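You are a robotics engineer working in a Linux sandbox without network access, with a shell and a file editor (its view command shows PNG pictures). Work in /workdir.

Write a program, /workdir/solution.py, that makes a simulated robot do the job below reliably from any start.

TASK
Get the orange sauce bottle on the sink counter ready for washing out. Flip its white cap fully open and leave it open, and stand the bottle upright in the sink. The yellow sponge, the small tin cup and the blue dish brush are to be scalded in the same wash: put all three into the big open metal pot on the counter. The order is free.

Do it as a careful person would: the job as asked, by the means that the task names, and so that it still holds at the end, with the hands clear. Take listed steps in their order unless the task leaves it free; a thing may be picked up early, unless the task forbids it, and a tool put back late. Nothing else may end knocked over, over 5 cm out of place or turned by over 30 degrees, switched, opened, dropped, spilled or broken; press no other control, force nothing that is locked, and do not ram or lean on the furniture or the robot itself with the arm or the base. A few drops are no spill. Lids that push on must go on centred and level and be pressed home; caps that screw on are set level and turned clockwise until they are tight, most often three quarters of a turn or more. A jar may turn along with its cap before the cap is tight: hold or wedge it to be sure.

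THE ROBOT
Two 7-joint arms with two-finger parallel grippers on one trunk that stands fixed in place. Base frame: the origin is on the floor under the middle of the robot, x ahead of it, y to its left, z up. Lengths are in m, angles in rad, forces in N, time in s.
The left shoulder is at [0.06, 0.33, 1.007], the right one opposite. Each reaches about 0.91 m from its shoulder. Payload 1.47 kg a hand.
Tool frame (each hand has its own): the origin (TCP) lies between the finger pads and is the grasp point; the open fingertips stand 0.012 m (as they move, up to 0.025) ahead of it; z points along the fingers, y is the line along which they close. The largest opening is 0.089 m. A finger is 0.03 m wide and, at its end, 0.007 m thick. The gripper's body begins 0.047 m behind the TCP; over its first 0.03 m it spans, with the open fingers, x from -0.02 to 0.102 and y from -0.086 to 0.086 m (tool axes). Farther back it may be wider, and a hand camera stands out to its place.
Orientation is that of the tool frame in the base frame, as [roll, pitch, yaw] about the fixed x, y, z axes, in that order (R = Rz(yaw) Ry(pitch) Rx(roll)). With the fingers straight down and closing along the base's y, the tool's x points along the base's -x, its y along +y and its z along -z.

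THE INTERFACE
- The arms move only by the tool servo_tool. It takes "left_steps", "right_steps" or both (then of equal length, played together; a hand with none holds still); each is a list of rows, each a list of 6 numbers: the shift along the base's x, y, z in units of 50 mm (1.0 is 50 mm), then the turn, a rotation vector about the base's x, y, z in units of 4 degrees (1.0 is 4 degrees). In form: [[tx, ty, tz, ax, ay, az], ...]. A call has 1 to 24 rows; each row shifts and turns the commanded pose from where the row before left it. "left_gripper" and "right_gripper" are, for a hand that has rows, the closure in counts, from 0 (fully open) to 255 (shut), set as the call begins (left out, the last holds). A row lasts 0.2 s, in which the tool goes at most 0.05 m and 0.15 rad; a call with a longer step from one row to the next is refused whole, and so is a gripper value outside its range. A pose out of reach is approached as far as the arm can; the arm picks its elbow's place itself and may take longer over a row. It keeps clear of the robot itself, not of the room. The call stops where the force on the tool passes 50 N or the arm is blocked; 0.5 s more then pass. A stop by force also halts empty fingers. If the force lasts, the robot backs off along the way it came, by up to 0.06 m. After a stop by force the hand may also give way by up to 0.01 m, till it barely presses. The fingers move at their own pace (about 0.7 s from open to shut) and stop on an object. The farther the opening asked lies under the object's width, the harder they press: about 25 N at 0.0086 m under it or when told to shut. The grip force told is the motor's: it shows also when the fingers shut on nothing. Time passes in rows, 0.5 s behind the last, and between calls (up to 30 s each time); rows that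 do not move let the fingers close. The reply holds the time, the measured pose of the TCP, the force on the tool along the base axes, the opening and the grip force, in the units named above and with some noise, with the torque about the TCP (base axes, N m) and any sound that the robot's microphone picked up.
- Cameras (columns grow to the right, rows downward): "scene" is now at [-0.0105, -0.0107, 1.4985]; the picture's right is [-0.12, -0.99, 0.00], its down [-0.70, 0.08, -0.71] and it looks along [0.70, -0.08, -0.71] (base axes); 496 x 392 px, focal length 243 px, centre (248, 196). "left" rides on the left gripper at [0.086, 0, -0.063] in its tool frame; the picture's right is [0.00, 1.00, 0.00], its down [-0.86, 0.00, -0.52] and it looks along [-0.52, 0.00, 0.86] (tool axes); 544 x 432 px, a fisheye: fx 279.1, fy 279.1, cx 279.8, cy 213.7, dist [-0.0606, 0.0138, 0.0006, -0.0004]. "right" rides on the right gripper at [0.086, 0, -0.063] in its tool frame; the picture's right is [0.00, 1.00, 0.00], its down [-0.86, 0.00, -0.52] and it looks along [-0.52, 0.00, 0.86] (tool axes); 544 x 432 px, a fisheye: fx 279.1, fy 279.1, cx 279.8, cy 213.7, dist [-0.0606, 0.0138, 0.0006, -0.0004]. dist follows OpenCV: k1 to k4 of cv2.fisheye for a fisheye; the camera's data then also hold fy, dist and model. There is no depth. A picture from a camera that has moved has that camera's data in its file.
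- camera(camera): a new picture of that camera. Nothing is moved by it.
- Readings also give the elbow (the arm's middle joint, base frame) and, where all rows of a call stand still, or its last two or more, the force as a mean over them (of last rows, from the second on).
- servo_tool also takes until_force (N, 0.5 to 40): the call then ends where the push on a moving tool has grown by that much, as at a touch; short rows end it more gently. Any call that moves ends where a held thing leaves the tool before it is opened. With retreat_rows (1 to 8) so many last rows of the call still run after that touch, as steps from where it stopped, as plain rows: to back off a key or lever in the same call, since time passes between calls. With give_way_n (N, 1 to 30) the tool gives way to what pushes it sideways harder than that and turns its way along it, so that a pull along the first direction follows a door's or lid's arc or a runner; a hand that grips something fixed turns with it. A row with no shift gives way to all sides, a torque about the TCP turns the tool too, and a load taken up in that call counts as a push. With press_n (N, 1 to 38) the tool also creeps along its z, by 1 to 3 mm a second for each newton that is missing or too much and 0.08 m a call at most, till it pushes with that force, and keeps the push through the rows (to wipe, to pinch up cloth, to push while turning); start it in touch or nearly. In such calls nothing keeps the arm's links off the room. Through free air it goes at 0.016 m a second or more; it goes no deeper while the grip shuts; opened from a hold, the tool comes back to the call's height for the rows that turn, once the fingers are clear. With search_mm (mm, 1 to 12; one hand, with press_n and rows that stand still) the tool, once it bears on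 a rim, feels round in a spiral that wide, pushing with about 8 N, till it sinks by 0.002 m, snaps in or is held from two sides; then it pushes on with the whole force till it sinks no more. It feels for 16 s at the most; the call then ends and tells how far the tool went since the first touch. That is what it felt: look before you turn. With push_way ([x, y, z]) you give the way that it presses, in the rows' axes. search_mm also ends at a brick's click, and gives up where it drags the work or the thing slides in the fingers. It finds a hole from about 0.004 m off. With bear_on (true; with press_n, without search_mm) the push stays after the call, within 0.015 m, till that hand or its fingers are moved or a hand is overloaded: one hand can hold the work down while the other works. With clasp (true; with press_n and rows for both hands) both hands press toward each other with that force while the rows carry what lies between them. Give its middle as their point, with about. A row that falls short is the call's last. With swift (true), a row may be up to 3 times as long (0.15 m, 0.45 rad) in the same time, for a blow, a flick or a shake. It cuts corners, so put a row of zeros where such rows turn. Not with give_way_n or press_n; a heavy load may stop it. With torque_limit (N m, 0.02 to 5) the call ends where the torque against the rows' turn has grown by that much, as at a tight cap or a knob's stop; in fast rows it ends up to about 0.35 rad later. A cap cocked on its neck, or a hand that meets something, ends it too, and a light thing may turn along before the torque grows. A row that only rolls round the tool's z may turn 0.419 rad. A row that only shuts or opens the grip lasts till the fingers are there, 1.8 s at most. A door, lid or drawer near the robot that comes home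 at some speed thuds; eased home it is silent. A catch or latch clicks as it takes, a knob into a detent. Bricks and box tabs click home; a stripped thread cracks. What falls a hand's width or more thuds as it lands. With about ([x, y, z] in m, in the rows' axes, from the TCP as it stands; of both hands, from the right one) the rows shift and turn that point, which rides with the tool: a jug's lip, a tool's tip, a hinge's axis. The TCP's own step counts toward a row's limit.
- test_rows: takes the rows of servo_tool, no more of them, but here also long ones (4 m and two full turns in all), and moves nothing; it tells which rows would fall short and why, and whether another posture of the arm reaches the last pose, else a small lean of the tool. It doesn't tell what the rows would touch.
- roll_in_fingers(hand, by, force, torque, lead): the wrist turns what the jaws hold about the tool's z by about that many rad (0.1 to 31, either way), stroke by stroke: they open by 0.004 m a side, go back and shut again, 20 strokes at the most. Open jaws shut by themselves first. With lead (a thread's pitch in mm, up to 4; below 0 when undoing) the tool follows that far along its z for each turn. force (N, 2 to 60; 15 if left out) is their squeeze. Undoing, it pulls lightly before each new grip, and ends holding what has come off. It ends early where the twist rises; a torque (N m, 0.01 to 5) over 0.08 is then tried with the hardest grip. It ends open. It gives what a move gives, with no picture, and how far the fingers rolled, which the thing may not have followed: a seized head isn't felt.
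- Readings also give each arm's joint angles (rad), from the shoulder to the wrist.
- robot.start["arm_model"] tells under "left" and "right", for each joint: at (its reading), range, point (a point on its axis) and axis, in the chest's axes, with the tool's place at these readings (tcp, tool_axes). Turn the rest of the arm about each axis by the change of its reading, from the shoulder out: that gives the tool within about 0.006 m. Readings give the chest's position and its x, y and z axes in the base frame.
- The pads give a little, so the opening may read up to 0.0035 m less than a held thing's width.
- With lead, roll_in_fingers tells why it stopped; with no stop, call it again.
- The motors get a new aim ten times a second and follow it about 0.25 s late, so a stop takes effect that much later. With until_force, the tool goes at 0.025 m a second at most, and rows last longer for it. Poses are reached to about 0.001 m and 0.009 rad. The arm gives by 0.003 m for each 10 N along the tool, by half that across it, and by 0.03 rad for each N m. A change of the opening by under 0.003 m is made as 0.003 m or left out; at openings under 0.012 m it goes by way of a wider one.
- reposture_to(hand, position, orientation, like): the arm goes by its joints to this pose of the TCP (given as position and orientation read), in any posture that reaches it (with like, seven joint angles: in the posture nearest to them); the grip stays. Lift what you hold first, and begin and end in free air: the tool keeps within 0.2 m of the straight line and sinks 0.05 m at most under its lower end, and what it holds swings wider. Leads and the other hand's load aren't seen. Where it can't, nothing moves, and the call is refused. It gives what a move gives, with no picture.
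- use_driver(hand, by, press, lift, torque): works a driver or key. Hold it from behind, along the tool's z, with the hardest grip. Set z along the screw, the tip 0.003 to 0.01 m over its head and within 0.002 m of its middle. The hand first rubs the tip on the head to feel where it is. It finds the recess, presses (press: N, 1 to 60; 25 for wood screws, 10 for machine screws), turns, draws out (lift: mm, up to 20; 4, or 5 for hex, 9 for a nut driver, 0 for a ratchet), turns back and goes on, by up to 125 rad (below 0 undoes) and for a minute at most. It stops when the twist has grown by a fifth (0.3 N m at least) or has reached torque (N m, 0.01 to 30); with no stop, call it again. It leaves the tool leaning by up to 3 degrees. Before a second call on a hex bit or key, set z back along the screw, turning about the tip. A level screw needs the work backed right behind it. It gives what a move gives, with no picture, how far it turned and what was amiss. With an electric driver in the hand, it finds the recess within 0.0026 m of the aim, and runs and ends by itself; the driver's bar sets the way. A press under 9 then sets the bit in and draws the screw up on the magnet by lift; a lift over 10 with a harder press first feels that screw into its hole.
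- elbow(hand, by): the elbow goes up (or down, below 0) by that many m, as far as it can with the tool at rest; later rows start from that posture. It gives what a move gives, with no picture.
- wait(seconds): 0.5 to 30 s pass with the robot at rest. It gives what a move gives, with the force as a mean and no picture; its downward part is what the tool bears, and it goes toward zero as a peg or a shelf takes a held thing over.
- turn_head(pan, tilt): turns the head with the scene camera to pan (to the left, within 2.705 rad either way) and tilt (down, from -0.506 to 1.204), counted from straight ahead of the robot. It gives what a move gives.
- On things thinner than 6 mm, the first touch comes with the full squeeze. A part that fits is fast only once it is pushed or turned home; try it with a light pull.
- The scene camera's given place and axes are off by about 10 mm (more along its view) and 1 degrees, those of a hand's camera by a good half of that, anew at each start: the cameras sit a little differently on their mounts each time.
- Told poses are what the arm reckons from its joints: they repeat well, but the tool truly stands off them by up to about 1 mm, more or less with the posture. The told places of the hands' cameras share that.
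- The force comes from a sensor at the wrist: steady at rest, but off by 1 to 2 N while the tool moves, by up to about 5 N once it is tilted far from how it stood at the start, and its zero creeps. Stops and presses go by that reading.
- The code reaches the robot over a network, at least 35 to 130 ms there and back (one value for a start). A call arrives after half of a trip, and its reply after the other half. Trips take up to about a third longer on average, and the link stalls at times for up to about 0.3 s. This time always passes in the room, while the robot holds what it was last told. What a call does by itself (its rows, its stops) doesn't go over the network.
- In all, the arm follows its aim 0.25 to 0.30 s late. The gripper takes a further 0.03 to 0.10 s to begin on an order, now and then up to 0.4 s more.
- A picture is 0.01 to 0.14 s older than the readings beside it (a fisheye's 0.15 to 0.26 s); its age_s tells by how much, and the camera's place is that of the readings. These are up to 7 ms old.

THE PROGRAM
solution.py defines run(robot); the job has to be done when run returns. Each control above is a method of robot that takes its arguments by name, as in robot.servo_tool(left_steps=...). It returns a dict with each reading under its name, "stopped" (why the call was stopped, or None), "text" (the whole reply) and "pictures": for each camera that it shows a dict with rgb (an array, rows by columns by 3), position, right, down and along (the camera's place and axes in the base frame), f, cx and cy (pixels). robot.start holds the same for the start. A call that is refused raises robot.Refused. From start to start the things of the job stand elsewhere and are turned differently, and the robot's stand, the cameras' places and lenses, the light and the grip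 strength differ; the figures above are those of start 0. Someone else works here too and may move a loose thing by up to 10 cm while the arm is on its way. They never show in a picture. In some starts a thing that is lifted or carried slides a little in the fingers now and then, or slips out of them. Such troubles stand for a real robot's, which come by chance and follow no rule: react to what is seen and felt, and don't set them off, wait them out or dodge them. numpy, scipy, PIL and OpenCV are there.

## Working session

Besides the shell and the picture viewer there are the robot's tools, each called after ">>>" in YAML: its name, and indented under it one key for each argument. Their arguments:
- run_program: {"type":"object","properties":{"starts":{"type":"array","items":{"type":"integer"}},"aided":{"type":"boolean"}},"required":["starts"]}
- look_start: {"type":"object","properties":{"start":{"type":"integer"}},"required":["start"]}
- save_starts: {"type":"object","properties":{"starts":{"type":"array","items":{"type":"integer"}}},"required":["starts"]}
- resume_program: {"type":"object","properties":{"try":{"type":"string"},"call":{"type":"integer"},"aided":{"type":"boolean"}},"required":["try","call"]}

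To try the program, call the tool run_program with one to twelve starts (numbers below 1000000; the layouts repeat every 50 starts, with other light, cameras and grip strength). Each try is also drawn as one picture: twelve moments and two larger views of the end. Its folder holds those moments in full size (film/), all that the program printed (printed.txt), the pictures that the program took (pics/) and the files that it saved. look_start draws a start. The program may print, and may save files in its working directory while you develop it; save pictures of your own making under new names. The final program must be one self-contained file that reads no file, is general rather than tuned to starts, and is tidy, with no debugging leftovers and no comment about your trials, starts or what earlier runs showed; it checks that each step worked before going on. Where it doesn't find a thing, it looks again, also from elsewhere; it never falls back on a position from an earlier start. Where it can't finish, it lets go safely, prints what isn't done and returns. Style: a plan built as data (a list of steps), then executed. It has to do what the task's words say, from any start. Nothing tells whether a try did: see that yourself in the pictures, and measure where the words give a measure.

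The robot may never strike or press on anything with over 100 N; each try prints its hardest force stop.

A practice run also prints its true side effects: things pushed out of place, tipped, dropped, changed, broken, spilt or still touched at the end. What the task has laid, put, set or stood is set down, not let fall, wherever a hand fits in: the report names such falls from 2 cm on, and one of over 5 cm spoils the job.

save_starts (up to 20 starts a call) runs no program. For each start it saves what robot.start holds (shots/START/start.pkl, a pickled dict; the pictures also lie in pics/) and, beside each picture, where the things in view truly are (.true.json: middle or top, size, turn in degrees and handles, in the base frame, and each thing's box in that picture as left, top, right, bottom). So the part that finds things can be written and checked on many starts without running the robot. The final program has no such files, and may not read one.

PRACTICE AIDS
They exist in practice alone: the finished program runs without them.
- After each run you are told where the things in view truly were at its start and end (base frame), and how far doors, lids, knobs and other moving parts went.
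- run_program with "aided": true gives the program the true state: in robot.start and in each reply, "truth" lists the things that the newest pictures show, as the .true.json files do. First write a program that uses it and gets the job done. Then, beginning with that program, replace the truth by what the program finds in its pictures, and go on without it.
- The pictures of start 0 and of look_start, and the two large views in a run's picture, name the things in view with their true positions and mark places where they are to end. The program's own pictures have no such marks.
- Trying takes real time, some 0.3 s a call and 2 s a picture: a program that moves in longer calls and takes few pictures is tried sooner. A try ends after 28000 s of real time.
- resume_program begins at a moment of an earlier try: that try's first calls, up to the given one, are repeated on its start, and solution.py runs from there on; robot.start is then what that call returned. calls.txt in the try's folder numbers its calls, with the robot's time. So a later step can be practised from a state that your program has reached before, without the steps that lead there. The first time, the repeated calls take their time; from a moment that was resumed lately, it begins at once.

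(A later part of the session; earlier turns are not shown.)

```bash
cd /workdir && cat src/d_room.py
```

```text
# ---------------------------------------------------------------- the arms as bodies

SHOULDERS = {"left": np.array([0.06, 0.33, 1.007]), "right": np.array([0.06, -0.33, 1.007])}
UPPER_ARM, FOREARM, REACH = 0.298, 0.351, 0.640
OPEN = 0.0888
CAMERA = np.array([0.086, 0.0, -0.063])


@dataclass
class Pose:
    position: np.ndarray
    axes: np.ndarray

    def shifted(self, shift):
        return Pose(self.position + shift, self.axes)

    def backed(self, distance):
        return self.shifted(-distance * self.axes[:, 2])

    def distance(self, other):
        """Distance that counts a turn of a radian as 0.1 m."""
        return (np.linalg.norm(self.position - other.position)
                + 0.1 * Rotation.from_matrix(self.axes @ other.axes.T).magnitude())

    def to_room(self, points):
        return points @ self.axes.T + self.position

    def to_tool(self, points):
        return (points - self.position) @ self.axes

    def lean(self):
        """The turn that leans fingers pointing straight down into this pose."""
        axis = np.cross(-UP, self.axes[:, 2])
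        size = np.linalg.norm(axis)
        return axis / (size + 1e-12) * np.arctan2(size, -self.axes[2, 2])

    def camera_side(self):
        return azimuth_of(Rotation.from_rotvec(self.lean()).inv().apply(self.axes[:, 0].copy()))


PARK = {"left": Pose(np.array([0.36, 0.40, 1.15]), hand_axes(0, 31)),
        "right": Pose(np.array([0.32, -0.40, 1.17]), hand_axes(0, 31))}
OTHER = {"left": "right", "right": "left"}


def from_parked(hand, points):
    """Distance from the hand in its parked pose."""
    x, y, z = PARK[hand].to_tool(points).T
    return np.sqrt(x * x + y * y + (z - np.clip(z, -0.27, -0.06)) ** 2) - 0.13


def outward(hand, position):
    return azimuth_of(position - SHOULDERS[hand])


def wrist_turn(hand, pose):
    """The camera's side, counted from the side away from the shoulder. The wrist can't pass 180."""
    return wrap(pose.camera_side() - outward(hand, pose.backed(0.2).position))


def between(hand, start, end, share):
    """A pose on the way from start to end, turning the way that the wrist can."""
    sweep = wrap(end.camera_side() - start.camera_side())
    sweep += 360 * round((wrist_turn(hand, end) - wrist_turn(hand, start) - sweep) / 360)
    lean = Rotation.from_rotvec(start.lean() + share * (end.lean() - start.lean())).as_matrix()
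    return Pose(start.position + share * (end.position - start.position),
                lean @ hand_axes(start.camera_side() + share * sweep))


def steps_along(hand, poses, step, spin):
    """Poses no farther apart than step and spin, from after the first of the poses to the last."""
    steps = []
    for start, end in zip(poses, poses[1:]):
        angle = (np.degrees(np.linalg.norm(end.lean() - start.lean()))
                 + 2 * np.degrees(Rotation.from_matrix(hand_axes(between(hand, start, end, 0.5).camera_side())
                                                       @ hand_axes(start.camera_side()).T).magnitude()))
        count = int(max(np.linalg.norm(end.position - start.position) / step, angle / spin)) + 1
        steps += [between(hand, start, end, (k + 1) / count) for k in range(count)]
    return steps


def wrist_of(hand, pose):
    """The wrist's middle and the forearm's direction, with the elbow up."""
    fingers, flange = pose.axes[:, 2], pose.backed(0.247).position
    inward = Rotation.from_rotvec(pose.lean()).apply(-heading(outward(hand, flange)))
    wrist = flange + 0.076 * inward
    span = wrist - SHOULDERS[hand]
    length = np.clip(np.linalg.norm(span), 0.1, UPPER_ARM + FOREARM - 1e-4)
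    drop = np.arccos((FOREARM ** 2 + length ** 2 - UPPER_ARM ** 2) / (2 * FOREARM * length)) + 0.22
    slope = np.arcsin(np.clip(span[2] / length, -1, 1)) - drop
    forearm = np.cos(slope) * heading(azimuth_of(span)) + np.sin(slope) * UP
    across = -forearm + (forearm @ fingers) * fingers
    if across @ inward > 0.4:
        wrist = flange + 0.076 * across / np.linalg.norm(across)
    return wrist, forearm


def spare_reach(hand, pose):
    return REACH - np.linalg.norm(wrist_of(hand, pose)[0] - SHOULDERS[hand])


def within_reach(hand, pose, spare=0.005):
    """The pose, leaned away from the shoulder as far as the arm needs to reach it."""
    axis = heading(outward(hand, pose.position) - 90)
    for angle in range(0, 60, 3):
        leaned = Pose(pose.position, turn(axis, angle) @ pose.axes)
        if spare_reach(hand, leaned) > spare:
            break
    return leaned


def fingertip(width):
    """How far the fingertips stand ahead of the TCP."""
    return 0.025 - 0.013 * (width / OPEN) ** 2


@lru_cache(maxsize=None)
def hand_balls(width):
    """Middles and radii of balls that cover the hand, in tool axes; the first eight are the fingertips."""
    half, tip, links = width / 2, fingertip(width), 0.052 + 0.034 * width / OPEN
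    points = [block((-0.015, 0.015), (-half - 0.007, -half, half, half + 0.007), (tip,)),
              block((-0.015, 0.015), (-half - 0.014, half + 0.014), (tip - 0.03,)),
              block((-0.019, 0.019), (-half - 0.03, half + 0.03), (tip - 0.055,)),
              block((-0.02, 0.02), (-links, links), (-0.06, -0.08)),
              block((-0.03, 0.03), (-0.054, -0.02, 0.02, 0.054), (-0.05, -0.085, -0.12)),
              block((-0.038, 0.038), (-0.03, 0.0, 0.03), (-0.15,)),
              block((0.0,), (-0.054, 0.054), (-0.15,)),
              block((0.055, 0.08, 0.11), (-0.016, 0.016), (-0.06, -0.10)),
              block((-0.06,), (-0.02, 0.02), (-0.083, -0.122))]
    points = np.vstack(points)
    return (np.vstack([points, block((0,), (0,), (-0.165, -0.21, -0.255))]),
            np.r_[np.zeros(len(points)), 0.05, 0.045, 0.045])


def arm_balls(hand, pose, width):
    points, radii = hand_balls(round(width, 3))
    wrist, forearm = wrist_of(hand, pose)
    back = np.array([0.0, 0.05, 0.10, 0.16, 0.22, 0.29])
    return (np.vstack([pose.to_room(points), wrist - np.outer(back, forearm)]),
            np.r_[radii, 0.055, 0.06, 0.06, 0.055, 0.05, 0.05])


# ---------------------------------------------------------------- the room

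class Room:
    """What is known of the counter and the things on it."""

    def __init__(self, sink):
        self.sink, self.level = sink, sink[2]
        self.pot, self.handles, self.things = None, 0.0, {}

    def grid(self, level):
        if level < self.level - 0.05:
            return Grid(self.sink[0] + BASIN[0] * np.array([-1, 1]), self.sink[1] + BASIN[1] * np.array([-1, 1]), 0.002)
        return Grid(self.sink[0] + np.array([FRONT, BACK]), self.sink[1] + np.array([RIGHT, LEFT]), 0.002)

    def inside_basin(self, points):
        """How far level points lie inside the sink's opening."""
        corner = np.abs(points[..., :2] - self.sink[:2]) - (BASIN - 0.09)
        return 0.09 - np.linalg.norm(np.maximum(corner, 0), axis=-1) - np.minimum(corner.max(-1), 0)

    def on_counter(self, points):
        """How far level points lie inside the edges of the counter top."""
        x, y = (points[..., :2] - self.sink[:2]).T
        return np.minimum.reduce([x - FRONT, BACK - x, y - RIGHT, LEFT - y, -self.inside_basin(points)])

    def in_pot(self, thing):
        return np.linalg.norm((thing.position - self.pot)[:2]) < POT_RADIUS

    def above_surfaces(self, points):
        """Distance from the counter top and from the sink."""
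        x, _, z = (points - self.sink).T
        basin = np.minimum(self.inside_basin(points) - 0.01 + 0.15 * np.minimum(z, 0), z + BASIN_DEPTH)
        return np.maximum.reduce([z, FRONT - x, basin])

    def from_walls(self, points):
        x, y, z = (points - self.sink).T
        tap = np.maximum.reduce([-x, y + 0.08, 0.17 - z])
        return np.minimum.reduce([np.maximum(y - RIGHT, FRONT - 0.1 - x), BACK - 0.02 - x, tap])

    def from_pot(self, points, inside=False):
        radius, z = np.linalg.norm((points - self.pot)[..., :2], axis=-1), points[..., 2] - self.pot[2]
        if inside:
            return np.maximum(POT_RADIUS - 0.003 - radius, z - POT_HEIGHT)
        out, aside, _ = np.abs((points - self.pot) @ turn(UP, self.handles)).T
        handles = np.maximum.reduce([out - HANDLE[0], aside - HANDLE[1] - 0.005, np.abs(z - HANDLE[2])]) - 0.006
        return np.minimum(np.maximum(radius - POT_RADIUS - 0.003, z - POT_HEIGHT), handles)

    def from_things(self, points, without=()):
        posts = [thing.posts() for name, thing in self.things.items() if name not in without]
        if not posts:
            return np.ones(len(points))
        posts = np.vstack(posts)
        aside = np.linalg.norm(points[:, None, :2] - posts[:, :2], axis=2) - posts[:, 2]
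        return np.maximum(aside, points[:, 2:] - posts[:, 3]).min(1)

    def free_space(self, points, without=(), inside_pot=False):
        """Distance from all that stands up from the counter."""
        return np.minimum.reduce([self.from_walls(points), self.from_pot(points, inside_pot),
                                  self.from_things(points, without)])

    def clearance(self, hand, pose, width, load=None, without=(), inside_pot=False):
        """The least gap between the arm, with its load in tool axes, and anything else."""
        points, radii = arm_balls(hand, pose, width)
        gaps = [self.free_space(points, without, inside_pot) - radii, (self.above_surfaces(points) - radii)[12:],
                from_parked(OTHER[hand], points) - radii]
        if load is not None:
            gaps.append(self.free_space(pose.to_room(load), without, inside_pot))
        return float(np.concatenate(gaps).min())

    def views_of(self, thing, views):
        """The views in which nothing known hides the thing."""
        target = thing.position + thing.shape.level * UP
        shares = np.linspace(0.03, 1, 60)[:, None]

        def hidden(view):
            line = target + shares * (view.position - target)
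            near_pot = np.linalg.norm((line - self.pot)[:, :2], axis=1) - POT_RADIUS
            wall = -near_pot if self.in_pot(thing) else near_pot
            return (np.maximum(wall, line[:, 2] - self.pot[2] - POT_HEIGHT).min() < 0.005
                    or self.from_things(line, [thing.name]).min() < 0.0 or self.above_surfaces(line).min() < 0.0)

        return [view for view in views if view.shows(thing.points()) > 0.4 and not hidden(view)]

    def stands_free(self, thing):
        return self.from_things(thing.position[None] + 0.01 * UP, [thing.name])[0] > 0

    def could_stand(self, thing):
        on_drain = thing.name == "cup" and np.linalg.norm(thing.position - self.sink - DRAIN) < 0.03
        return (abs(self.above_surfaces(thing.position[None])[0]) < 0.001 and not on_drain and not self.in_pot(thing)
                and self.stands_free(thing))

    def guesses_by_outline(self, form, views, grid, level):
        """Where and how a thing of bare metal may stand: its outline is slid over the pictures, tile by tile."""
        shape, spots, size = SHAPES[form], grid.at(level), 32
        scores = np.zeros((len(shape.turns), *grid.x.shape))
        for row, column in product(*(range(0, count, size) for count in grid.x.shape)):
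            tile = np.s_[row:row + size, column:column + size]
            middle, raised = spots[tile].mean((0, 1)), spots[tile].reshape(-1, 3) + shape.level * UP
            showing = self.views_of(Thing(form, middle, 0.0), views)
            for view in showing:
                shifts = (view.project(raised) - view.project(raised.mean(0)))[:, None]
                for score, yaw in zip(scores, shape.turns):
                    pixels, normals = view.outline(placed(shape.parts[0], middle, yaw), 32)
                    support = view.edges_along(pixels + shifts, normals).mean(1)
                    score[tile] += (support.reshape(score[tile].shape) - 0.1) / np.sqrt(len(showing))
        best = np.take(shape.turns, scores.argmax(0))
        return [Thing(form, np.r_[x, y, level], float(best[(grid.x == x) & (grid.y == y)][0]))
                for x, y in grid.peaks(scores.max(0), 10)]

    def first_guesses(self, name, views, grid, level):
        guesses = guesses_by_colour if SHAPES[name].colour else self.guesses_by_outline
        return [thing for form in SHAPES if form.startswith(name) for thing in guesses(form, views, grid, level)]

    def find_in_pot(self, name, view):
        """The thing as a view from above shows it inside the pot; None if it doesn't."""
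        colour, floor, span = SHAPES[name].colour, self.pot + POT_FLOOR * UP, np.array([-POT_RADIUS, POT_RADIUS])
        grid = Grid(floor[0] + span, floor[1] + span, 0.002)
        if colour is not None:
            inside = np.hypot(grid.x - floor[0], grid.y - floor[1]) < POT_RADIUS
            area = (view.from_above(view.map(colour), grid.at(floor[2] + 0.026)) * inside).sum() * grid.step ** 2
            return self.things.get(name, Thing(name, floor, 0.0)) if area > 0.001 else None
        things = (thing.fitted([view], 0.005) for thing in self.first_guesses(name, [view], grid, floor[2]))
        return max((thing for thing in things if thing.certainty([view]) > 0.58 and self.stands_free(thing)
                    and np.linalg.norm(thing.position - floor) < POT_RADIUS - 0.035),
                   key=lambda thing: thing.support([view]), default=None)

    def find(self, name, views):
        """The thing as the views show it, on the counter or else in the sink; None if they don't."""
        for level in (self.level, self.level - BASIN_DEPTH):
            found = []
            for thing in self.first_guesses(name, views, self.grid(level), level):
                showing = self.views_of(thing, views)
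                if len(showing) >= 2 and self.could_stand(thing):
                    thing = thing.fitted(showing, 0.005)
                    showing = self.views_of(thing, views)
                    if (len(showing) >= 2 and self.could_stand(thing) and not thing.is_pattern(showing)
                            and thing.certainty(showing) > thing.shape.sure):
                        found.append(((thing.certainty(showing) - 0.2) * np.sqrt(len(showing)), thing))
            if found:
                return max(found, key=lambda entry: entry[0])[1]
        return None
```

```bash
cd /workdir && cat src/e_plan.py src/f_body.py
```

```text
# ---------------------------------------------------------------- choosing poses

@dataclass
class Grip:
    points: list            # where the pads may bear, in the thing's axes, the best first
    sides: tuple            # camera sides that close the jaws the right way, from the thing's turn
    leans: range
    best_lean: float
    opening: float
    widths: tuple           # least and greatest reading of a good hold
    squeeze: float = 0.0    # the opening to ask for
    tilt: float = 0.0       # how far from upright it may be let go in the pot
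    yaws: tuple = (0,)      # turns in which the left hand takes it well
    rolls: tuple = (0,)     # sideways leans that will do where there is little room


GRIPS = {
    "sponge": Grip([(0, 0, 0.013), (-0.02, 0, 0.013), (0.02, 0, 0.013)], (0, 180), range(-25, 36, 5), 0, OPEN,
                   (0.034, 0.066), 0.046, 30, (90, 120, 60), (0, -10, 10)),
    "cup": Grip([(0, 0, 0.036)], tuple(range(0, 360, 10)), range(-35, 31, 5), 5, OPEN, (0.068, 0.083), 0.0, 25),
    "brush": Grip([(0, 0, 0.023), (-0.04, 0, 0.016), (0.045, 0, 0.031), (-0.075, 0, 0.011)], (0, 180), range(0, 41, 5),
                  40, 0.055, (0.009, 0.028), 0.0, 45, (90, -90, 60, -120), (0, -10, 10, -20, 20)),
    "bottle": Grip([(0, 0, 0.187)], (0, 180), range(-20, 26, 5), 0, 0.07, (0.035, 0.044)),
}
GRIPS["cup, mouth up"] = GRIPS["cup"]
GRIPS["cup, on its side"] = replace(GRIPS["cup"], points=[(0, 0, 0.039)], sides=(0, 180), leans=range(-30, 31, 5),
                                    yaws=(0, 30, -30), rolls=(0, -15, 15, -30, 30))
HOVER, LIFT = 0.07, 0.015
WRIST_LIMIT = 145.0


def rate(room, hand, poses, width, load=None, without=()):
    """The clearance along some poses, up to what is ample; below 0 if the arm can't take them."""
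    if any(abs(wrist_turn(hand, pose)) > WRIST_LIMIT for pose in poses) or spare_reach(hand, poses[0]) < 0:
        return -1.0
    return min(0.022, *(room.clearance(hand, pose, width, load, without) for pose in poses))


def grasps(room, hand, thing, makeshift=False):
    """The ways in which the hand can take the thing, the best first, with their clearances."""
    grip, found = GRIPS[thing.form], []
    tip, count = fingertip(grip.widths[0]), None if makeshift else 1
    for point, roll, side, lean in product(np.array(grip.points[:count]), grip.rolls[:count], grip.sides, grip.leans):
        axes = turn(heading(thing.yaw), roll) @ hand_axes(thing.yaw + side, lean)
        pose = Pose(thing.frame().to_room(point), axes).backed(tip - 0.012)
        lowest = min(pose.to_room(hand_balls(width)[0][:8])[:, 2].min() for width in (grip.widths[0], grip.opening))
        pose = pose.shifted(max(0.0, thing.position[2] + 0.005 - lowest) * UP)
        gap = rate(room, hand, [pose.backed(d) for d in (0, HOVER / 2, HOVER)], grip.opening, without=[thing.name])
        if gap > 0.006 and spare_reach(hand, within_reach(hand, pose.backed(HOVER))) > 0:
            worth = (gap - 0.0004 * abs(lean - grip.best_lean) - 0.00002 * abs(wrist_turn(hand, pose))
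                     - 0.001 * abs(roll) - 0.15 * abs(point[0]))
            found.append((worth, gap, pose))
    return [(pose, gap) for _, gap, pose in sorted(found, key=lambda entry: -entry[0])]


def easy_to_take(room, thing, tolerance):
    """Whether the left hand has room to take the thing with about the lean that suits it."""
    return any(gap > 0.015 and abs(np.degrees(np.linalg.norm(pose.lean())) - GRIPS[thing.name].best_lean) < tolerance
               for pose, gap in grasps(room, "left", thing)[:1])


WORK_YAW = -142.0                   # the bottle's turn for the flip, with its tab toward the right arm
SIDE_HOVER = 0.045
UPPER_EDGE, LOWER_EDGE = np.array([0.015, 0.0, 0.025]), np.array([-0.015, 0.0, 0.025])  # of the shut fingertips
FLIP_ABOVE = (0.05, 0.28, 78)       # the upper edge's x and z in the bottle's axes, and the hand's lean
FLIP_START = (0.032, 0.187, 76)
FLIP_PATH = [(0.017, 0.207, 74), (0.0135, 0.219, 68), (0.003, 0.230, 68), (-0.011, 0.236, 68)]


def work_place(room):
    """Where the bottle stands for the flip: between the arms, near the counter's front edge."""
    return np.array([room.sink[0] + FRONT + 0.07, 0.02, room.level])


def side_hold(bottle):
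    """Poses above, beside and at the bottle, the last of which holds its flat faces and leaves its cap free."""
    hold = Pose(bottle.frame().to_room(np.array([0.0, -0.01, 0.095])), hand_axes(bottle.yaw + 90, 80))
    return hold.backed(0.06).shifted(0.175 * UP), hold.backed(SIDE_HOVER), hold


def flip_pose(bottle, x, z, lean, edge=UPPER_EDGE):
    """The pose whose shut fingers point at the thumb tab, with an edge at x and z in the bottle's axes."""
    axes = hand_axes(bottle.yaw + 180, lean)
    return Pose(bottle.frame().to_room(np.array([x, 0.0, z])) - axes @ edge, axes)


def lid_pose(bottle, angle):
    """The pose in which the fingertips' lower edge bears on the inside of a lid that is open by an angle."""
    x, _, z = HINGE + turn((0, -1, 0), angle) @ (0.032, 0, 0)
    return flip_pose(bottle, x, z, FLIP_PATH[-1][2], LOWER_EDGE)


def ready_to_flip(room, bottle):
    """Whether the left hand has room to hold the bottle while the right one flips its lid."""
    flips = [flip_pose(bottle, *FLIP_START), lid_pose(bottle, LID_STOP)]
    return (abs(wrap(bottle.yaw - WORK_YAW)) < 10 and np.linalg.norm(bottle.position - work_place(room)) < 0.13
            and rate(room, "left", side_hold(bottle), OPEN, without=["bottle"]) > 0.012
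            and rate(room, "right", flips, 0.0, without=["bottle"]) > 0.012)


@dataclass
class Load:
    """A thing in the hand, with the tool's pose in the thing's own axes."""
    thing: Thing
    grasp: Pose

    @staticmethod
    def of(thing, pose):
        frame = thing.frame()
        return Load(thing, Pose(frame.to_tool(pose.position), frame.axes.T @ pose.axes))

    def points(self):
        """Points of the thing in tool axes."""
        return self.grasp.to_tool(replace(self.thing, position=np.zeros(3), yaw=0.0).points()[::3])

    def pose_for(self, thing):
        """The tool's pose that stands the load in the place of thing."""
        frame = thing.frame()
        return Pose(frame.to_room(self.grasp.position), frame.axes @ self.grasp.axes)

    def carried_by(self, pose):
        """The load as it is when the tool has this pose, and its tilt."""
        axes = pose.axes @ self.grasp.axes.T
        thing = replace(self.thing, position=pose.position - axes @ self.grasp.position, yaw=azimuth_of(axes[:, 0]))
        return thing, float(np.degrees(np.arccos(np.clip(axes[2, 2], -1, 1))))


INWARD = [(0.06, 0.10), (0.04, 0.07), (0.02, 0.10), (0.02, 0.06), (0.0, 0.12), (0.02, 0.04), (0.0, 0.08), (0.0, 0.04),
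          (0.0, 0.0)]   # shifts toward the pot, before and after rising


def route(room, hand, start, goal, width, load=None):
    """The lowest clear way from start to goal, as a list of poses; None if there is none."""
    points, without = (None, []) if load is None else (load.points(), [load.thing.name])
    upright = load is not None and load.thing.name == "bottle"

    def gap(pose):
        low = pose.to_room(hand_balls(round(width, 3))[0][:8] if points is None else points)
        return min(room.clearance(hand, pose, width, points, without), room.above_surfaces(low).min() + 0.012,
                   spare_reach(hand, pose) + 0.025)

    needed = min(0.022, gap(start), gap(goal)) - 0.003
    best, best_gap = None, min(0.008, needed)

    def via(pose, z, toward, shift):
        aim = SHOULDERS[hand] if toward == "shoulder" else room.pot
        raised = Pose(np.r_[(pose.position + shift * heading(azimuth_of(aim - pose.position)))[:2], z], pose.axes)
        return raised if upright else within_reach(hand, raised)

    def ways():
        yield [start, goal]
        heights = max(start.position[2], goal.position[2]) + np.arange(0.0, 0.25, 0.04)
        if load is not None:    # rising close to the pot keeps a load away from the counter's edge
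            for (low, high), z in product(INWARD, heights[:2]):
                yield [start, via(start, start.position[2], "pot", low), via(start, z, "pot", high), goal]
        for z in heights:
            yield [start, via(start, z, "pot", -0.05), goal]
            for toward, shift in (("shoulder", 0.0), ("shoulder", 0.06), ("pot", -0.05), ("shoulder", 0.14)):
                yield [start, via(start, z, toward, shift), via(goal, z, toward, shift), goal]

    for way in ways():
        least = 1.0
        for pose in steps_along(hand, way, 0.025, 12):
            least = min(least, gap(pose))
            if least < best_gap:
                break
        if least >= needed:
            return way
        if least > best_gap:
            best, best_gap = way, least
    return best


def can_carry(room, hand, load, goal):
    lifted = load.pose_for(load.thing).shifted(LIFT * UP)
    return route(room, hand, lifted, goal, np.mean(GRIPS[load.thing.name].widths), load) is not None


def plan_for_spot(room, hand, load, spot):
    """The load and its way down to a spot on the counter or in the sink; None if the hand can't bring it there."""
    name, pose = load.thing.name, load.pose_for(spot)
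    top = pose.shifted((room.level + LIFT - spot.position[2]) * UP)
    roomy = rate(room, hand, [top, pose, pose.backed(HOVER)], GRIPS[name].opening, without=[name]) > 0.012
    return (load, [top, pose]) if roomy and can_carry(room, hand, load, top) else None


POT_PLACES = {"sponge": (135.0, 0.055), "cup": (-95.0, 0.052), "brush": (180.0, 0.0)}   # bearing and radius


def way_into_pot(room, load, width):
    """Poses of the left hand from above the rim down to where the load meets the bottom of the pot."""
    name, points = load.thing.name, load.points()
    away = outward("left", room.pot)
    bearing, radius = POT_PLACES[name]
    place = room.pot + radius * heading(away + bearing)
    others = [other for other, thing in room.things.items() if other == name or room.in_pot(thing)]
    outside = [other for other in room.things if other == name or other not in others]

    def pose_at(q, side, lowest):
        axes = Rotation.from_rotvec(np.radians([q[2], q[3], 0])).as_matrix() @ hand_axes(side)
        return Pose(room.pot + (q[0], q[1], lowest - (points @ axes[2]).min()), axes)

    def slack(pose):
        return min(room.clearance("left", pose, width, None, [name], True) - 0.012, spare_reach("left", pose),
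                   room.from_pot(pose.to_room(points), True).min() - 0.007,
                   (WRIST_LIMIT - abs(wrist_turn("left", pose))) / 1000)

    def worth(q):
        pose = pose_at(q, q[4], POT_FLOOR)
        thing, tilt = load.carried_by(pose)
        apart = room.from_things(pose.to_room(points), outside).min()
        return (5 * min(slack(pose), 0.0) + 0.5 * min(slack(pose), 0.005) + min(apart, 0.005) - 0.0005 * tilt
                - 0.005 * max(0.0, tilt + 2 - GRIPS[name].tilt) - 0.4 * np.linalg.norm((thing.position - place)[:2]))

    def way_up(bottom):
        side, q, way = bottom[4], bottom[:4], [pose_at(bottom, bottom[4], POT_FLOOR)]
        for lowest in np.linspace(POT_FLOOR, POT_HEIGHT + 0.025, 8)[1:]:
            def ease(p, last=q):
                change = np.linalg.norm((p - last) * (1, 1, 0.002, 0.002))
                return min(slack(pose_at(p, side, lowest)), 0.008) - 0.1 * change
            q = climb(ease, q, (0.005, 0.005, 3, 3))
            way.insert(0, pose_at(q, side, lowest))
        return way

    sides = away + np.array([-120, -40, 40, 120])
    upright = [turn(UP, side - load.grasp.camera_side()) @ np.degrees(load.grasp.lean()) for side in sides]
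    bottoms = [climb(worth, [0, 0, *lean[:2], side], (0.01, 0.01, 5, 5, 15))
               for side, level in zip(sides, upright) for lean in (level, 10 * heading(away - 90))]
    for bottom in sorted(bottoms, key=worth, reverse=True)[:3]:
        pose = pose_at(bottom, bottom[4], POT_FLOOR)
        if slack(pose) > -0.007 and load.carried_by(pose)[1] < GRIPS[name].tilt:
            way = way_up(bottom)
            if min(slack(pose) for pose in steps_along("left", way, 0.01, 5)) > -0.007:
                return way
    return None


def plan_for_pot(room, thing):
    """A grasp of the left hand and its way into the pot; None if there is none."""
    options = grasps(room, "left", thing)
    for pose, _ in options[:12:3] + options[12::8]:
        load = Load.of(thing, pose)
        way = way_into_pot(room, load, GRIPS[thing.name].opening)
        if way and can_carry(room, "left", load, way[0]):
            return load, way
    return None


def free_spots(room, thing, yaws, wish):
    """Places where the thing stands well on the counter, the nearest to wish first."""
    grid = Grid(room.sink[0] + np.array([FRONT, 0.0]), room.sink[1] + np.array([RIGHT, TOWEL - 0.04]), 0.012)
    spots = grid.at(room.level).reshape(-1, 3)
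    spots = spots[(room.on_counter(spots) > 0.03) & (room.free_space(spots + 0.01 * UP, [thing.name]) > 0.05)]
    for spot in spots[np.argsort(np.linalg.norm((spots - wish)[:, :2], axis=1))]:
        for yaw in yaws:
            moved = replace(thing, position=spot, yaw=yaw)
            points = moved.points()
            if room.on_counter(points).min() > 0.015 and room.free_space(points, [thing.name]).min() > 0.025:
                yield moved


def lookouts(room, hand, target, distance, start, count, height):
    """Poses from which the hand's camera sees the target, well apart from each other."""
    sight = np.array([-np.sin(np.radians(22)), 0.0, np.cos(np.radians(22))])
    options = []
    for far in (distance, distance + 0.06, distance + 0.12):
        for side in range(-120, 121, 30):
            for lean in (0, 22, 45):
                axes = hand_axes(outward(hand, target) + side, lean)
                pose = Pose(target - axes @ (CAMERA + far * sight), axes)
                line = np.linspace(pose.to_room(CAMERA), target, 20)[:-3]
                if (rate(room, hand, [pose], OPEN) > 0.02 and pose.position[2] > room.level + height
                        and room.from_pot(line, room.from_pot(target[None])[0] < 0).min() > 0.01):
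                    options.append(pose)
        if len(options) >= 3 * count:
            break
    chosen = sorted(options, key=lambda pose: np.linalg.norm(pose.position - start.position)
                    + 0.001 * abs(wrist_turn(hand, pose) - wrist_turn(hand, start)))[:1]
    while 0 < len(chosen) < min(count, len(options)):
        chosen.append(max(options, key=lambda pose: min(
            np.linalg.norm(pose.to_room(CAMERA) - other.to_room(CAMERA)) for other in chosen)
            - 0.0002 * abs(wrist_turn(hand, pose) - wrist_turn(hand, chosen[-1]))))
    return chosen


# ---------------------------------------------------------------- moving the robot

FINGERS_DOWN = [0.0, -0.95, 0.0, 2.43, 0.0, 1.16, 0.0]      # joint angles in rad, with the elbow up
FINGERS_LEVEL = {"left": [0.1, -0.2, 0.0, 2.65, -1.0, -0.95, 0.6], "right": [0.7, -0.3, 0.0, 2.8, 0.0, -0.7, 0.0]}


class Trouble(Exception):
    """A step didn't go as planned."""


class Blocked(Trouble):
    """There is no way to do a step as things stand."""


class Body:
    """The robot's controls in terms of poses and openings."""

    def __init__(self, robot):
        self.robot, self.reading = robot, robot.start
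        self.mounts = {}
        self.trail = {hand: [] for hand in SHOULDERS}

    def call(self, control, **arguments):
        try:
            self.reading = getattr(self.robot, control)(**arguments)
        except self.robot.Refused as refusal:
            raise Trouble(f"{control} was refused: {refusal}") from None
        return self.reading["stopped"]

    def pose(self, hand):
        return Pose(np.array(self.reading[f"{hand}_position"]),
                    Rotation.from_euler("xyz", self.reading[f"{hand}_orientation"]).as_matrix())

    def width(self, hand):
        return self.reading[f"{hand}_width"]

    def squeezes(self, hand):
        return self.reading[f"{hand}_grasp_force"] > 1.5

    def force(self, hand):
        self.call("wait", seconds=0.6)
        return np.array(self.reading[f"{hand}_mean force"])

    def look(self, hand):
        self.call("wait", seconds=0.5)
        pose, picture = self.pose(hand), self.robot.camera(camera=hand)["pictures"][hand]
        view = View(hand, picture, (pose.position, pose.axes, self.width(hand)))
        return view.mount(self.mounts.get(hand, np.zeros(6)))

    def jaws(self, hand, opening):
        self.call("servo_tool", **{f"{hand}_steps": [[0.0] * 6], f"{hand}_gripper": round(255 * (1 - opening / OPEN))})
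        return self.width(hand)

    def follow(self, hand, poses, step=0.03, spin=7.0, touch=None, loaded=False):
        """Move through the poses. With touch, stop at that force and tell whether it came. A load that slides
        in the fingers jerks like a touch, so with a load the force has to last or to come again."""
        ahead, stops = steps_along(hand, [self.pose(hand), *poses], step, spin), []
        rest = self.force(hand) if loaded else None
        while ahead:
            ahead = steps_along(hand, [self.pose(hand), ahead[0]], 0.045, 8.0) + ahead[1:]
            part, ahead = [self.pose(hand), *ahead[:24]], ahead[24:]
            rows = [np.r_[(b.position - a.position) / 0.05,
                          Rotation.from_matrix(b.axes @ a.axes.T).as_rotvec(degrees=True) / 4].tolist()
                    for a, b in zip(part, part[1:])]
            stopped = self.call("servo_tool", **{f"{hand}_steps": rows}, **({"until_force": touch} if touch else {}))
            misses = [pose.distance(self.pose(hand)) for pose in part]
            reached = np.argmin(misses) + 1
            self.trail[hand] += part[:reached]
            if stopped and touch and "as was asked" in stopped:
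                stops.append(self.pose(hand))
                again = len(stops) > 2 or (len(stops) == 2 and stops[0].distance(stops[1]) < 0.006)
                if not loaded or again or np.linalg.norm(self.force(hand) - rest) > 2.0:
                    return True
                ahead = part[reached:] + ahead
            elif stopped or misses[-1] > 0.02:
                raise Trouble(f"the {hand} arm didn't get there: {stopped or 'out of reach'}")
        return False

    def retrace(self, hand, mark, step=0.02):
        """Go back along the way that the hand came, to where its trail had the length mark."""
        back = self.trail[hand][mark:][::-1]
        corners = back[:1]
        for pose in back[1:]:
            if pose.distance(corners[-1]) > 0.7 * step:
                corners.append(pose)
        self.follow(hand, corners[1:] + back[-1:], 2 * step)
        del self.trail[hand][mark:]

    def reposture(self, hand, pose, joints):
        """Go to a pose in free air, in the posture nearest to the joint angles."""
        stopped = self.call("reposture_to", hand=hand, position=pose.position.tolist(), like=joints,
                            orientation=Rotation.from_matrix(pose.axes).as_euler("xyz").tolist())
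        if stopped:
            raise Trouble(f"the {hand} arm didn't change its posture: {stopped}")
```

```bash
cd /workdir && cat src/g_job.py; cat src/z_debug.py
```

```text
# ---------------------------------------------------------------- the job

COUNTER_HEIGHT = 0.83
SURVEY = {  # place of the hand; camera side, lean and where to
    "left": [((0.36, 0.40, 1.15), (0, 31, 0)), ((0.60, 0.42, 1.12), (0, 31, 0)), ((0.50, 0.30, 1.13), (80, 10, 0)),
             ((0.55, 0.15, 1.13), (-110, 10, -20)), ((0.50, 0.05, 1.15), (-25, 60, -25))],
    "right": [((0.36, -0.25, 1.15), (0, 31, 0)), ((0.58, -0.22, 1.10), (0, 31, 0)),
              ((0.48, -0.15, 1.10), (-70, 10, 20)), ((0.48, -0.22, 1.10), (80, 10, 0))],
}
ABOVE_ALL = 0.28                            # height over the counter at which the hand clears all things
SEARCH = [(-0.12, 0.65), (0.08, 0.55), (-0.18, 0.35), (-0.18, 0.1), (0.08, 0.15), (-0.15, -0.15)]
RELAY = np.array([-0.21, 0.15, 0.0])        # where both hands reach well; all three from the sink's middle
SINK_PLACES = [(-0.035, 0.0), (-0.05, -0.03), (-0.045, 0.04), (-0.02, -0.08), (-0.02, 0.08)]


class Job:
    def __init__(self, robot):
        self.body, self.room = Body(robot), None
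        self.surveyed = self.flipped = self.stood = False
        self.potted, self.doubted = set(), set()

    # ---- getting about

    def go(self, hand, goal, load=None):
        way = route(self.room, hand, self.body.pose(hand), goal, self.body.width(hand), load)
        if way is None:
            raise Trouble(f"no clear way for the {hand} arm")
        if load is None:
            self.body.follow(hand, way[1:])
        elif load.thing.name != "bottle":
            self.body.follow(hand, way[1:], 0.02, 5.0)
        elif self.body.follow(hand, way[1:], 0.005, 2.0, touch=3.0, loaded=True):
            raise Trouble("the bottle has touched something")

    def rise(self, hand):
        pose = self.body.pose(hand)
        climb_by = max(0.0, self.room.level + ABOVE_ALL - pose.position[2])
        self.body.follow(hand, [within_reach(hand, pose.shifted(climb_by * UP))], 0.02)

    def park(self, hand):
        if self.body.pose(hand).distance(PARK[hand]) < 0.005:
            return
        try:
            if self.room is not None:
                self.go(hand, PARK[hand])
        except Trouble:
            self.rise(hand)
        self.body.reposture(hand, PARK[hand], FINGERS_DOWN)

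    def use(self, hand):
        self.park(OTHER[hand])

    def nearer_hand(self, place):
        return "left" if place[1] > work_place(self.room)[1] + 0.05 else "right"

    # ---- looking

    def survey(self):
        body, views = self.body, []
        for hand in PARK:
            body.jaws(hand, OPEN)
        self.clear_hands()
        for hand, stations in SURVEY.items():
            for position, axes in stations:
                body.follow(hand, [Pose(np.array(position), hand_axes(*axes))])
                views.append(body.look(hand))
            body.follow(hand, [PARK[hand]])
            body.reposture(hand, PARK[hand], FINGERS_DOWN)
        if self.room is None:
            level, body.mounts = calibrate(views, COUNTER_HEIGHT)
            sink = find_sink(views, level)
            if sink is None:
                raise Trouble("the sink isn't seen")
        room = self.room or Room(sink)
        pot = find_pot(views, room.grid(room.level), room.level)
        if pot is None:
            raise Trouble("the pot isn't seen")
        moved = 0.0 if room.pot is None else pot - room.pot
        room.things = {name: replace(room.things[name], position=room.things[name].position + moved)
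                       for name in self.potted}
        room.pot, room.handles, self.room = pot, find_handles(pot, views), room
        for name in ("bottle", "brush", "sponge", "cup"):
            if name not in self.potted:
                self.note(room.find(name, views))
        self.search("bottle")
        self.surveyed = True

    def note(self, thing):
        if thing is not None:
            is_open = thing.name == "bottle" and self.flipped
            self.room.things[thing.name] = replace(thing, lid_angle=LID_STOP if is_open else 0.0)

    def search(self, name):
        """Look for a thing from other places, if it hasn't been seen yet."""
        for place in self.room.sink + np.pad(SEARCH, ((0, 0), (0, 1))):
            if name not in self.room.things:
                views = self.views_round(self.nearer_hand(place), place, 0.4, 3, height=ABOVE_ALL)
                self.note(self.room.find(name, views) if views else None)

    def known(self, name):
        self.search(name)
        if name not in self.room.things:
            raise Trouble(f"the {name} isn't seen")
        return self.room.things[name]

    def views_round(self, hand, target, distance, count, near=None, height=0.1):
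        self.use(hand)
        views = []
        for pose in lookouts(self.room, hand, target, distance, near or self.body.pose(hand), count, height):
            self.go(hand, pose)
            views.append(self.body.look(hand))
        return views

    def confirm(self, name, views):
        """Make sure that the thing is still where it was seen, and refine its place."""
        if not views:
            raise Trouble(f"there is no place to look at the {name} from")
        known = self.room.things[name]
        thing = known.refitted(views)
        if (min(thing.certainty([view]) for view in views) < 0.8 * SHAPES[name].sure
                or np.linalg.norm(thing.position - known.position) > 0.012):
            raise Trouble(f"the {name} isn't where it was")
        self.room.things[name] = thing
        return thing

    def watch(self, view, target):
        """Make sure that what stands round the target hasn't been moved."""
        room = self.room
        gone = [name for name, thing in room.things.items()
                if name != target and name not in self.potted and view.shows(thing.points()) > 0.9
                and np.linalg.norm(thing.position - room.things[target].position) < 0.25
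                and room.views_of(thing, [view]) and thing.refitted([view]).certainty([view]) < 0.7 * SHAPES[name].sure]
        if pot_has_left(room.pot, view):
            gone.append("pot")
        for name in set(gone) - self.doubted:
            self.doubted.add(name)
            raise Trouble(f"the {name} isn't where it was")

    # ---- taking and setting down

    def take(self, hand, load):
        """Look at the thing once more from close by and grip it; return the force on the empty hand."""
        body, name = self.body, load.thing.name
        grip = GRIPS[name]
        body.jaws(hand, grip.opening)
        hover = within_reach(hand, load.pose_for(load.thing).backed(HOVER))
        views = self.views_round(hand, load.thing.position + load.thing.shape.level * UP, 0.3, 1, hover)
        self.confirm(name, views)
        self.watch(views[0], name)
        self.go(hand, hover)
        views.append(body.look(hand))
        grasp = load.pose_for(self.confirm(name, views))
        mark, empty = len(body.trail[hand]), body.force(hand)
        body.follow(hand, [within_reach(hand, grasp.backed(0.8 * HOVER))])
        touched = body.follow(hand, [grasp], 0.005, touch=4.0)
        problem = f"the fingers met something on their way to the {name}"
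        if not touched or body.pose(hand).distance(grasp) < 0.006:
            for squeeze in (grip.squeeze, 0.85 * grip.squeeze):
                body.jaws(hand, squeeze)
                if self.holds(hand, name):
                    return empty
            problem = f"the fingers missed the {name}"
        body.jaws(hand, grip.opening)
        body.retrace(hand, mark)
        raise Trouble(problem)

    def holds(self, hand, name):
        least, greatest = GRIPS[name].widths
        return least < self.body.width(hand) < greatest and self.body.squeezes(hand)

    def bears(self, hand, name, empty):
        """Whether the thing hangs in the fingers. The bottle may slip down and stand with its cap still in them."""
        return self.holds(hand, name) and (name != "bottle" or (empty - self.body.force(hand))[2] > BOTTLE_WEIGHT / 2)

    def lower(self, hand, way, early):
        """Follow the way down till the load is borne, which may be early by so much."""
        body, bottom = self.body, way[-1]
        touched = (body.follow(hand, [*way[:-1], bottom.shifted(0.012 * UP)], 0.005, touch=3.0, loaded=True)
                   or body.follow(hand, [bottom.shifted(-0.012 * UP)], 0.002, touch=3.0))
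        if not touched or body.pose(hand).position[2] - bottom.position[2] > early:
            raise Trouble("the load didn't come to rest where it should")

    def let_go(self, hand, name, mark):
        """Open the fingers and draw them back; out of the pot along the trail, which entered it at mark."""
        body = self.body
        body.jaws(hand, GRIPS[name].opening)
        if self.room.from_pot(body.pose(hand).position[None])[0] < 0.03:
            body.retrace(hand, mark)
        else:
            body.follow(hand, [within_reach(hand, body.pose(hand).backed(HOVER))], 0.015)

    def carry(self, hand, load, way, early=0.02):
        """Take the thing, set it down at the end of the way and draw back; put it back if that fails."""
        body, room, name = self.body, self.room, load.thing.name
        empty = self.take(hand, load)
        origin = body.pose(hand)
        body.trail[hand].clear()
        lifted = above = 0
        try:
            body.follow(hand, [origin.shifted(LIFT * UP)], 0.005)
            lifted = above = len(body.trail[hand])
            if self.bears(hand, name, empty):
                self.go(hand, way[0], load)
            above = len(body.trail[hand])
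            if not self.bears(hand, name, empty):
                raise Trouble(f"the {name} has slipped")
            if name != "bottle" and pot_has_left(room.pot, body.look(hand)) and "pot" not in self.doubted:
                self.doubted.add("pot")
                raise Trouble("the pot isn't where it was")
            self.lower(hand, way, early)
        except Trouble:
            if self.bears(hand, name, empty):
                body.retrace(hand, lifted)
                body.follow(hand, [origin.shifted(-0.005 * UP)], 0.002, touch=3.0)
            self.let_go(hand, name, above)
            raise
        thing, rest = (load.carried_by(pose)[0] for pose in (body.pose(hand), way[-1]))
        level = room.level + POT_FLOOR if room.in_pot(thing) else rest.position[2]
        room.things[name] = replace(thing, position=np.r_[thing.position[:2], level])
        self.let_go(hand, name, above)

    def shift(self, name, spots, suits=lambda spot: True):
        """Move a thing to the first of the spots that suits it and that a hand can bring it to."""
        room, thing = self.room, self.known(name)
        first = self.nearer_hand(thing.position)
        for hand in (first, OTHER[first]):
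            loads = [Load.of(thing, pose) for pose, _ in grasps(room, hand, thing, True)[:16]]
            for spot in spots:
                plan = next(filter(None, (plan_for_spot(room, hand, load, spot) for load in loads)), None)
                if plan and suits(spot):
                    self.carry(hand, *plan)
                    return True
        return False

    # ---- the three things for the pot

    def bring_near(self, name):
        """Set the thing down where the left hand can take it well."""
        room, thing = self.room, self.known(name)
        wish = thing.position if grasps(room, "left", thing) else room.sink + RELAY
        for tolerance in (12, 30):
            spots = (spot for spot in islice(free_spots(room, thing, GRIPS[thing.form].yaws, wish), 400)
                     if np.linalg.norm(spot.position - thing.position) > 0.03 and easy_to_take(room, spot, tolerance))
            if self.shift(name, list(islice(spots, 24)), partial(plan_for_pot, room)):
                return
        raise Blocked(f"neither hand can move the {name} to a better place")

    def look_into_pot(self, name):
        views = self.views_round("left", self.room.pot + POT_FLOOR * UP, 0.42, 2, height=ABOVE_ALL)
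        return next(filter(None, (self.room.find_in_pot(name, view) for view in views)), None)

    def put_in_pot(self, name):
        room = self.room
        inside = None if name in room.things else self.look_into_pot(name)
        if inside is None:
            plan = plan_for_pot(room, self.known(name))
            if plan is None:
                self.bring_near(name)
                plan = plan_for_pot(room, self.known(name))
            if plan is None:
                raise Trouble(f"no way into the pot for the {name}")
            self.carry("left", *plan, early=0.04)
            inside = room.find_in_pot(name, self.body.look("left")) or self.look_into_pot(name)
        if inside is None:
            raise Trouble(f"the {name} isn't seen in the pot")
        room.things[name] = inside
        self.potted.add(name)

    # ---- the bottle

    def read_cap(self):
        cap = self.known("bottle").position + CAP[0] * UP
        views = self.views_round(self.nearer_hand(cap), cap, 0.2, 3)
        self.room.things["bottle"] = cap_as_seen(self.confirm("bottle", views), views)
        return self.room.things["bottle"]

    def bottle_to_work(self):
        room = self.room
        spots = islice(free_spots(room, room.things["bottle"], [WORK_YAW], work_place(room)), 200)
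        if not self.shift("bottle", [spot for spot in spots if ready_to_flip(room, spot)][:10]):
            raise Blocked("the bottle can't be brought between the hands")

    @contextmanager
    def level_hand(self, hand, pose, opening):
        """Bend the wrist back for work from the side, starting at a pose; afterwards leave by that pose."""
        body = self.body
        body.jaws(hand, opening)
        body.reposture(hand, pose, FINGERS_LEVEL[hand])
        try:
            yield
        finally:
            body.jaws(hand, opening)
            back = body.pose(hand).backed(SIDE_HOVER if hand == "left" else 0.015)
            body.follow(hand, [back, back.shifted((pose.position - back.position) * UP), pose], 0.015)
            body.reposture(hand, PARK[hand], FINGERS_DOWN)

    def hold_bottle(self):
        body = self.body
        views = [body.look("left")]
        body.follow("left", [side_hold(self.confirm("bottle", views))[1]], 0.015)
        _, beside, hold = side_hold(self.confirm("bottle", [*views, body.look("left")]))
        body.follow("left", [beside])
        if body.follow("left", [hold], 0.005, touch=3.0) or not 0.046 < body.jaws("left", 0.0) < 0.054:
            raise Trouble("the left hand missed the bottle")

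    def snap_lid(self, press):
        """Find the cap by touch, and slide the fingertips up it, pressed against it, till its tab has given way."""
        body, bottle = self.body, self.room.things["bottle"]
        frame = bottle.frame()

        def edge():
            return frame.to_tool(body.pose("right").to_room(UPPER_EDGE))

        body.follow("right", [flip_pose(bottle, *stage) for stage in (FLIP_ABOVE, FLIP_START)], 0.015, 4.0)
        rest = body.force("right")
        if not body.follow("right", [flip_pose(bottle, 0.012, *FLIP_START[1:])], 0.001, touch=2.0):
            raise Trouble("the fingers didn't find the cap")
        self.room.things["bottle"] = replace(bottle, position=frame.to_room(np.array([edge()[0] - 0.019, 0.0, 0.0])))
        for _ in range(25):
            push, _, lift = (body.force("right") - rest) @ frame.axes * (1, 1, -1)
            if edge()[2] > LID[1] + 0.002 and lift < 5.0:
                return
            if lift > 40.0:
                break
            inward = np.clip(0.0003 * (press - push), -0.002, 0.002)
            body.follow("right", [body.pose("right").shifted(frame.axes @ (-inward, 0.0, 0.003))], 0.002)
        body.follow("right", [flip_pose(bottle, *FLIP_START)], 0.002)
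        raise Trouble("the lid doesn't give way")

    def swing_lid(self):
        """Push the loose lid over, and tell whether it was felt at its stop."""
        body, bottle = self.body, self.room.things["bottle"]
        body.follow("right", [*(flip_pose(bottle, *stage) for stage in FLIP_PATH), lid_pose(bottle, 100)], 0.003, 2.0)
        rest = body.force("right")
        for angle in range(120, 172, 4):
            body.follow("right", [lid_pose(bottle, angle)], 0.002)
            felt = (rest - body.force("right")) @ bottle.frame().axes @ turn((0, -1, 0), angle) @ UP > 2.5
            if felt:
                break
        body.follow("right", [lid_pose(bottle, 100)], 0.005)
        return felt

    def flip_lid(self):
        for press in (6.0, 9.0, 12.0):
            self.snap_lid(press)
            if self.swing_lid():
                self.room.things["bottle"].lid_angle = LID_STOP
                return
        raise Trouble("the lid wasn't felt at its stop")

    def open_cap(self):
        things = self.room.things
        if not ready_to_flip(self.room, self.read_cap()):
            self.bottle_to_work()
        self.clear_hands()
        with self.level_hand("left", side_hold(things["bottle"])[0], OPEN):
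            self.hold_bottle()
            with self.level_hand("right", flip_pose(things["bottle"], *FLIP_ABOVE), 0.0):
                self.flip_lid()
        self.body.jaws("right", OPEN)
        if self.read_cap().lid_angle < LID_STOP - 18:
            raise Trouble("the lid isn't fully open")
        self.flipped, self.stood = True, False

    def stand_in_sink(self):
        room, bottle = self.room, self.known("bottle")
        if bottle.position[2] > room.level - BASIN_DEPTH / 2:
            floor = room.sink - BASIN_DEPTH * UP
            spots = [replace(bottle, position=floor + (x, y, 0), yaw=bottle.yaw + angle)
                     for angle in (-25, 0, 25, -90, 90) for x, y in SINK_PLACES]
            if not self.shift("bottle", spots):
                self.bottle_to_work()
                raise Trouble("the bottle couldn't be brought into the sink from where it stood")
        self.flipped &= self.read_cap().lid_angle > LID_STOP - 30
        self.stood = True

    def clear_hands(self):
        for hand in PARK:
            self.park(hand)


@dataclass
class Step:
    title: str
    action: Callable
    is_done: Callable


PLAN = [
    Step("look round", Job.survey, lambda job: job.surveyed),
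    Step("put the sponge into the pot", lambda job: job.put_in_pot("sponge"), lambda job: "sponge" in job.potted),
    Step("put the cup into the pot", lambda job: job.put_in_pot("cup"), lambda job: "cup" in job.potted),
    Step("put the brush into the pot", lambda job: job.put_in_pot("brush"), lambda job: "brush" in job.potted),
    Step("flip the cap fully open", Job.open_cap, lambda job: job.flipped),
    Step("stand the bottle in the sink", Job.stand_in_sink, lambda job: job.stood),
    Step("take the hands away", Job.clear_hands,
         lambda job: all(job.body.pose(hand).distance(PARK[hand]) < 0.02 for hand in PARK)),
]
ATTEMPTS = 4
ROUNDS = 40


def run(robot):
    """Always do the first step that isn't done. A blocked step waits till another one has changed the room;
    after any other trouble, the room is looked at anew."""
    job, failures, waiting = Job(robot), Counter(), []
    for _ in range(ROUNDS):
        step = next((step for step in PLAN
                     if not step.is_done(job) and failures[step.title] < ATTEMPTS and step not in waiting), None)
        if step is None or failures[PLAN[0].title] == ATTEMPTS:
            break
        try:
            step.action(job)
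            waiting.clear()
        except Trouble as trouble:
            print(f"Trouble in the step '{step.title}': {trouble}")
            failures[step.title] += 1
            if isinstance(trouble, Blocked):
                waiting.append(step)
            else:
                job.surveyed = False
    for step in PLAN[1:]:
        if not step.is_done(job):
            print(f"Not done: {step.title}")


import pickle as _pk, time as _tm, traceback as _tb
np.set_printoptions(suppress=True, linewidth=200, precision=4)
_N = [0]
_LOG = open('log.txt', 'w')
def log(*a): print(*a, file=_LOG, flush=True)
def _d(h, p): return f"{p.position.round(4)} side {p.camera_side():.0f} turn {wrist_turn(h,p):.0f} lean {np.degrees(p.lean()[:2]).round()} reach {spare_reach(h,p):.3f}"
def _t(t): return f"{t.form} {t.position.round(4)} yaw {t.yaw:.1f} lid {t.lid_angle:.0f}"
_look = Body.look
def look(self, hand):
    v = _look(self, hand); _N[0] += 1
    _pk.dump({k: x for k, x in v.__dict__.items() if k != 'maps'}, open(f'v{_N[0]:02d}.pkl', 'wb'))
    log(f'  view {_N[0]} {hand}')
    return v
Body.look = look
_call = Body.call
def call(self, control, **a):
    r = _call(self, control, **a); R = self.reading
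    h = a.get('hand') or ('left' if 'left_steps' in a else 'right' if 'right_steps' in a else None)
    if h:
        extra = [l for l in R['text'].split('\n') if not l.startswith(('left', 'right', 'chest', 'head', 'clock'))]
        log(f"  {R['clock']:.1f} {control[:5]} {h} n={len(a.get(h+'_steps', []))} g={a.get(h+'_gripper')} u={a.get('until_force')} -> {_d(h, self.pose(h))} F {R[h+'_wrist_force']} w {R[h+'_width']} gf {R[h+'_grasp_force']} q {np.round(R[h+'_joint angles'],2)}", *[e[:150] for e in extra])
    return r
Body.call = call
_force = Body.force
def force(self, hand):
    f = _force(self, hand); log('  force', hand, f); return f
Body.force = force
_survey = Job.survey
def survey(self):
    t = _tm.time(); _survey(self); r = self.room
    log('SURVEY sink', r.sink, 'pot', r.pot - r.sink, {k: np.round(v * 1000, 1) for k, v in self.body.mounts.items()}, round(_tm.time() - t))
    for x in r.things.values(): log('   ', _t(x), 'rel', (x.position - r.sink).round(3))
    print('survey', round(self.body.reading['clock']), r.sink[:2].round(2), *[f"{k[:2]}{x.form[len(k):]} {(x.position - r.sink).round(3)[:2]} {x.yaw:.0f}" for k, x in r.things.items() if k not in self.potted])
Job.survey = survey
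_confirm = Job.confirm
def confirm(self, name, views):
    if not views: return _confirm(self, name, views)
    k = self.room.things[name]; t = k.refitted(views)
    log('CONFIRM', _t(t), 'shift', ((t.position - k.position) * 1000).round(1), round(wrap(t.yaw - k.yaw), 1), 'cert', [round(t.certainty([v]), 2) for v in views])
    return _confirm(self, name, views)
Job.confirm = confirm
_watch = Job.watch
def watch(self, view, target):
    r = self.room
    log('WATCH', [(n, round(view.shows(t.points()), 2), bool(r.views_of(t, [view])), round(t.fitted([view]).certainty([view]), 2)) for n, t in r.things.items() if n != target and n not in self.potted])
    return _watch(self, view, target)
Job.watch = watch
_cap = cap_as_seen
def cap_as_seen(b, views):
    r = _cap(b, views)
    log('CAP', _t(r), 'tab', [round(tab_support(replace(r, yaw=r.yaw + h), [v]), 1) for v in views for h in (0, 180)])
    print('cap', round(r.yaw), r.lid_angle)
    return r
_carry = Job.carry
def carry(self, hand, load, way, *a, **k):
    log('CARRY', hand, _t(load.thing), '\n    grasp', _d(hand, load.pose_for(load.thing)), '\n    end', _d(hand, way[-1]), 'tilt', round(load.carried_by(way[-1])[1]))
    _carry(self, hand, load, way, *a, **k)
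    log('SET', _t(self.room.things[load.thing.name]))
Job.carry = carry
PLAN[0].action = Job.survey
_sip = Room.find_in_pot
def _fip(self, *a):
    r = _sip(self, *a); log('INPOT', a[0], r is not None, r and _t(r)); return r
Room.find_in_pot = _fip
_phl = pot_has_left
def pot_has_left(*a):
    r = _phl(*a); log('POTLEFT', r); return r
_init = Trouble.__init__
def init(self, *a):
    _init(self, *a); log('TROUBLE', *a)
Trouble.__init__ = init
_run = run
def run(robot):
    t = _tm.time()
    try: _run(robot)
    except Exception: log(_tb.format_exc()); print(_tb.format_exc()[-900:])
    print('real', round(_tm.time() - t), 'views', _N[0])
```

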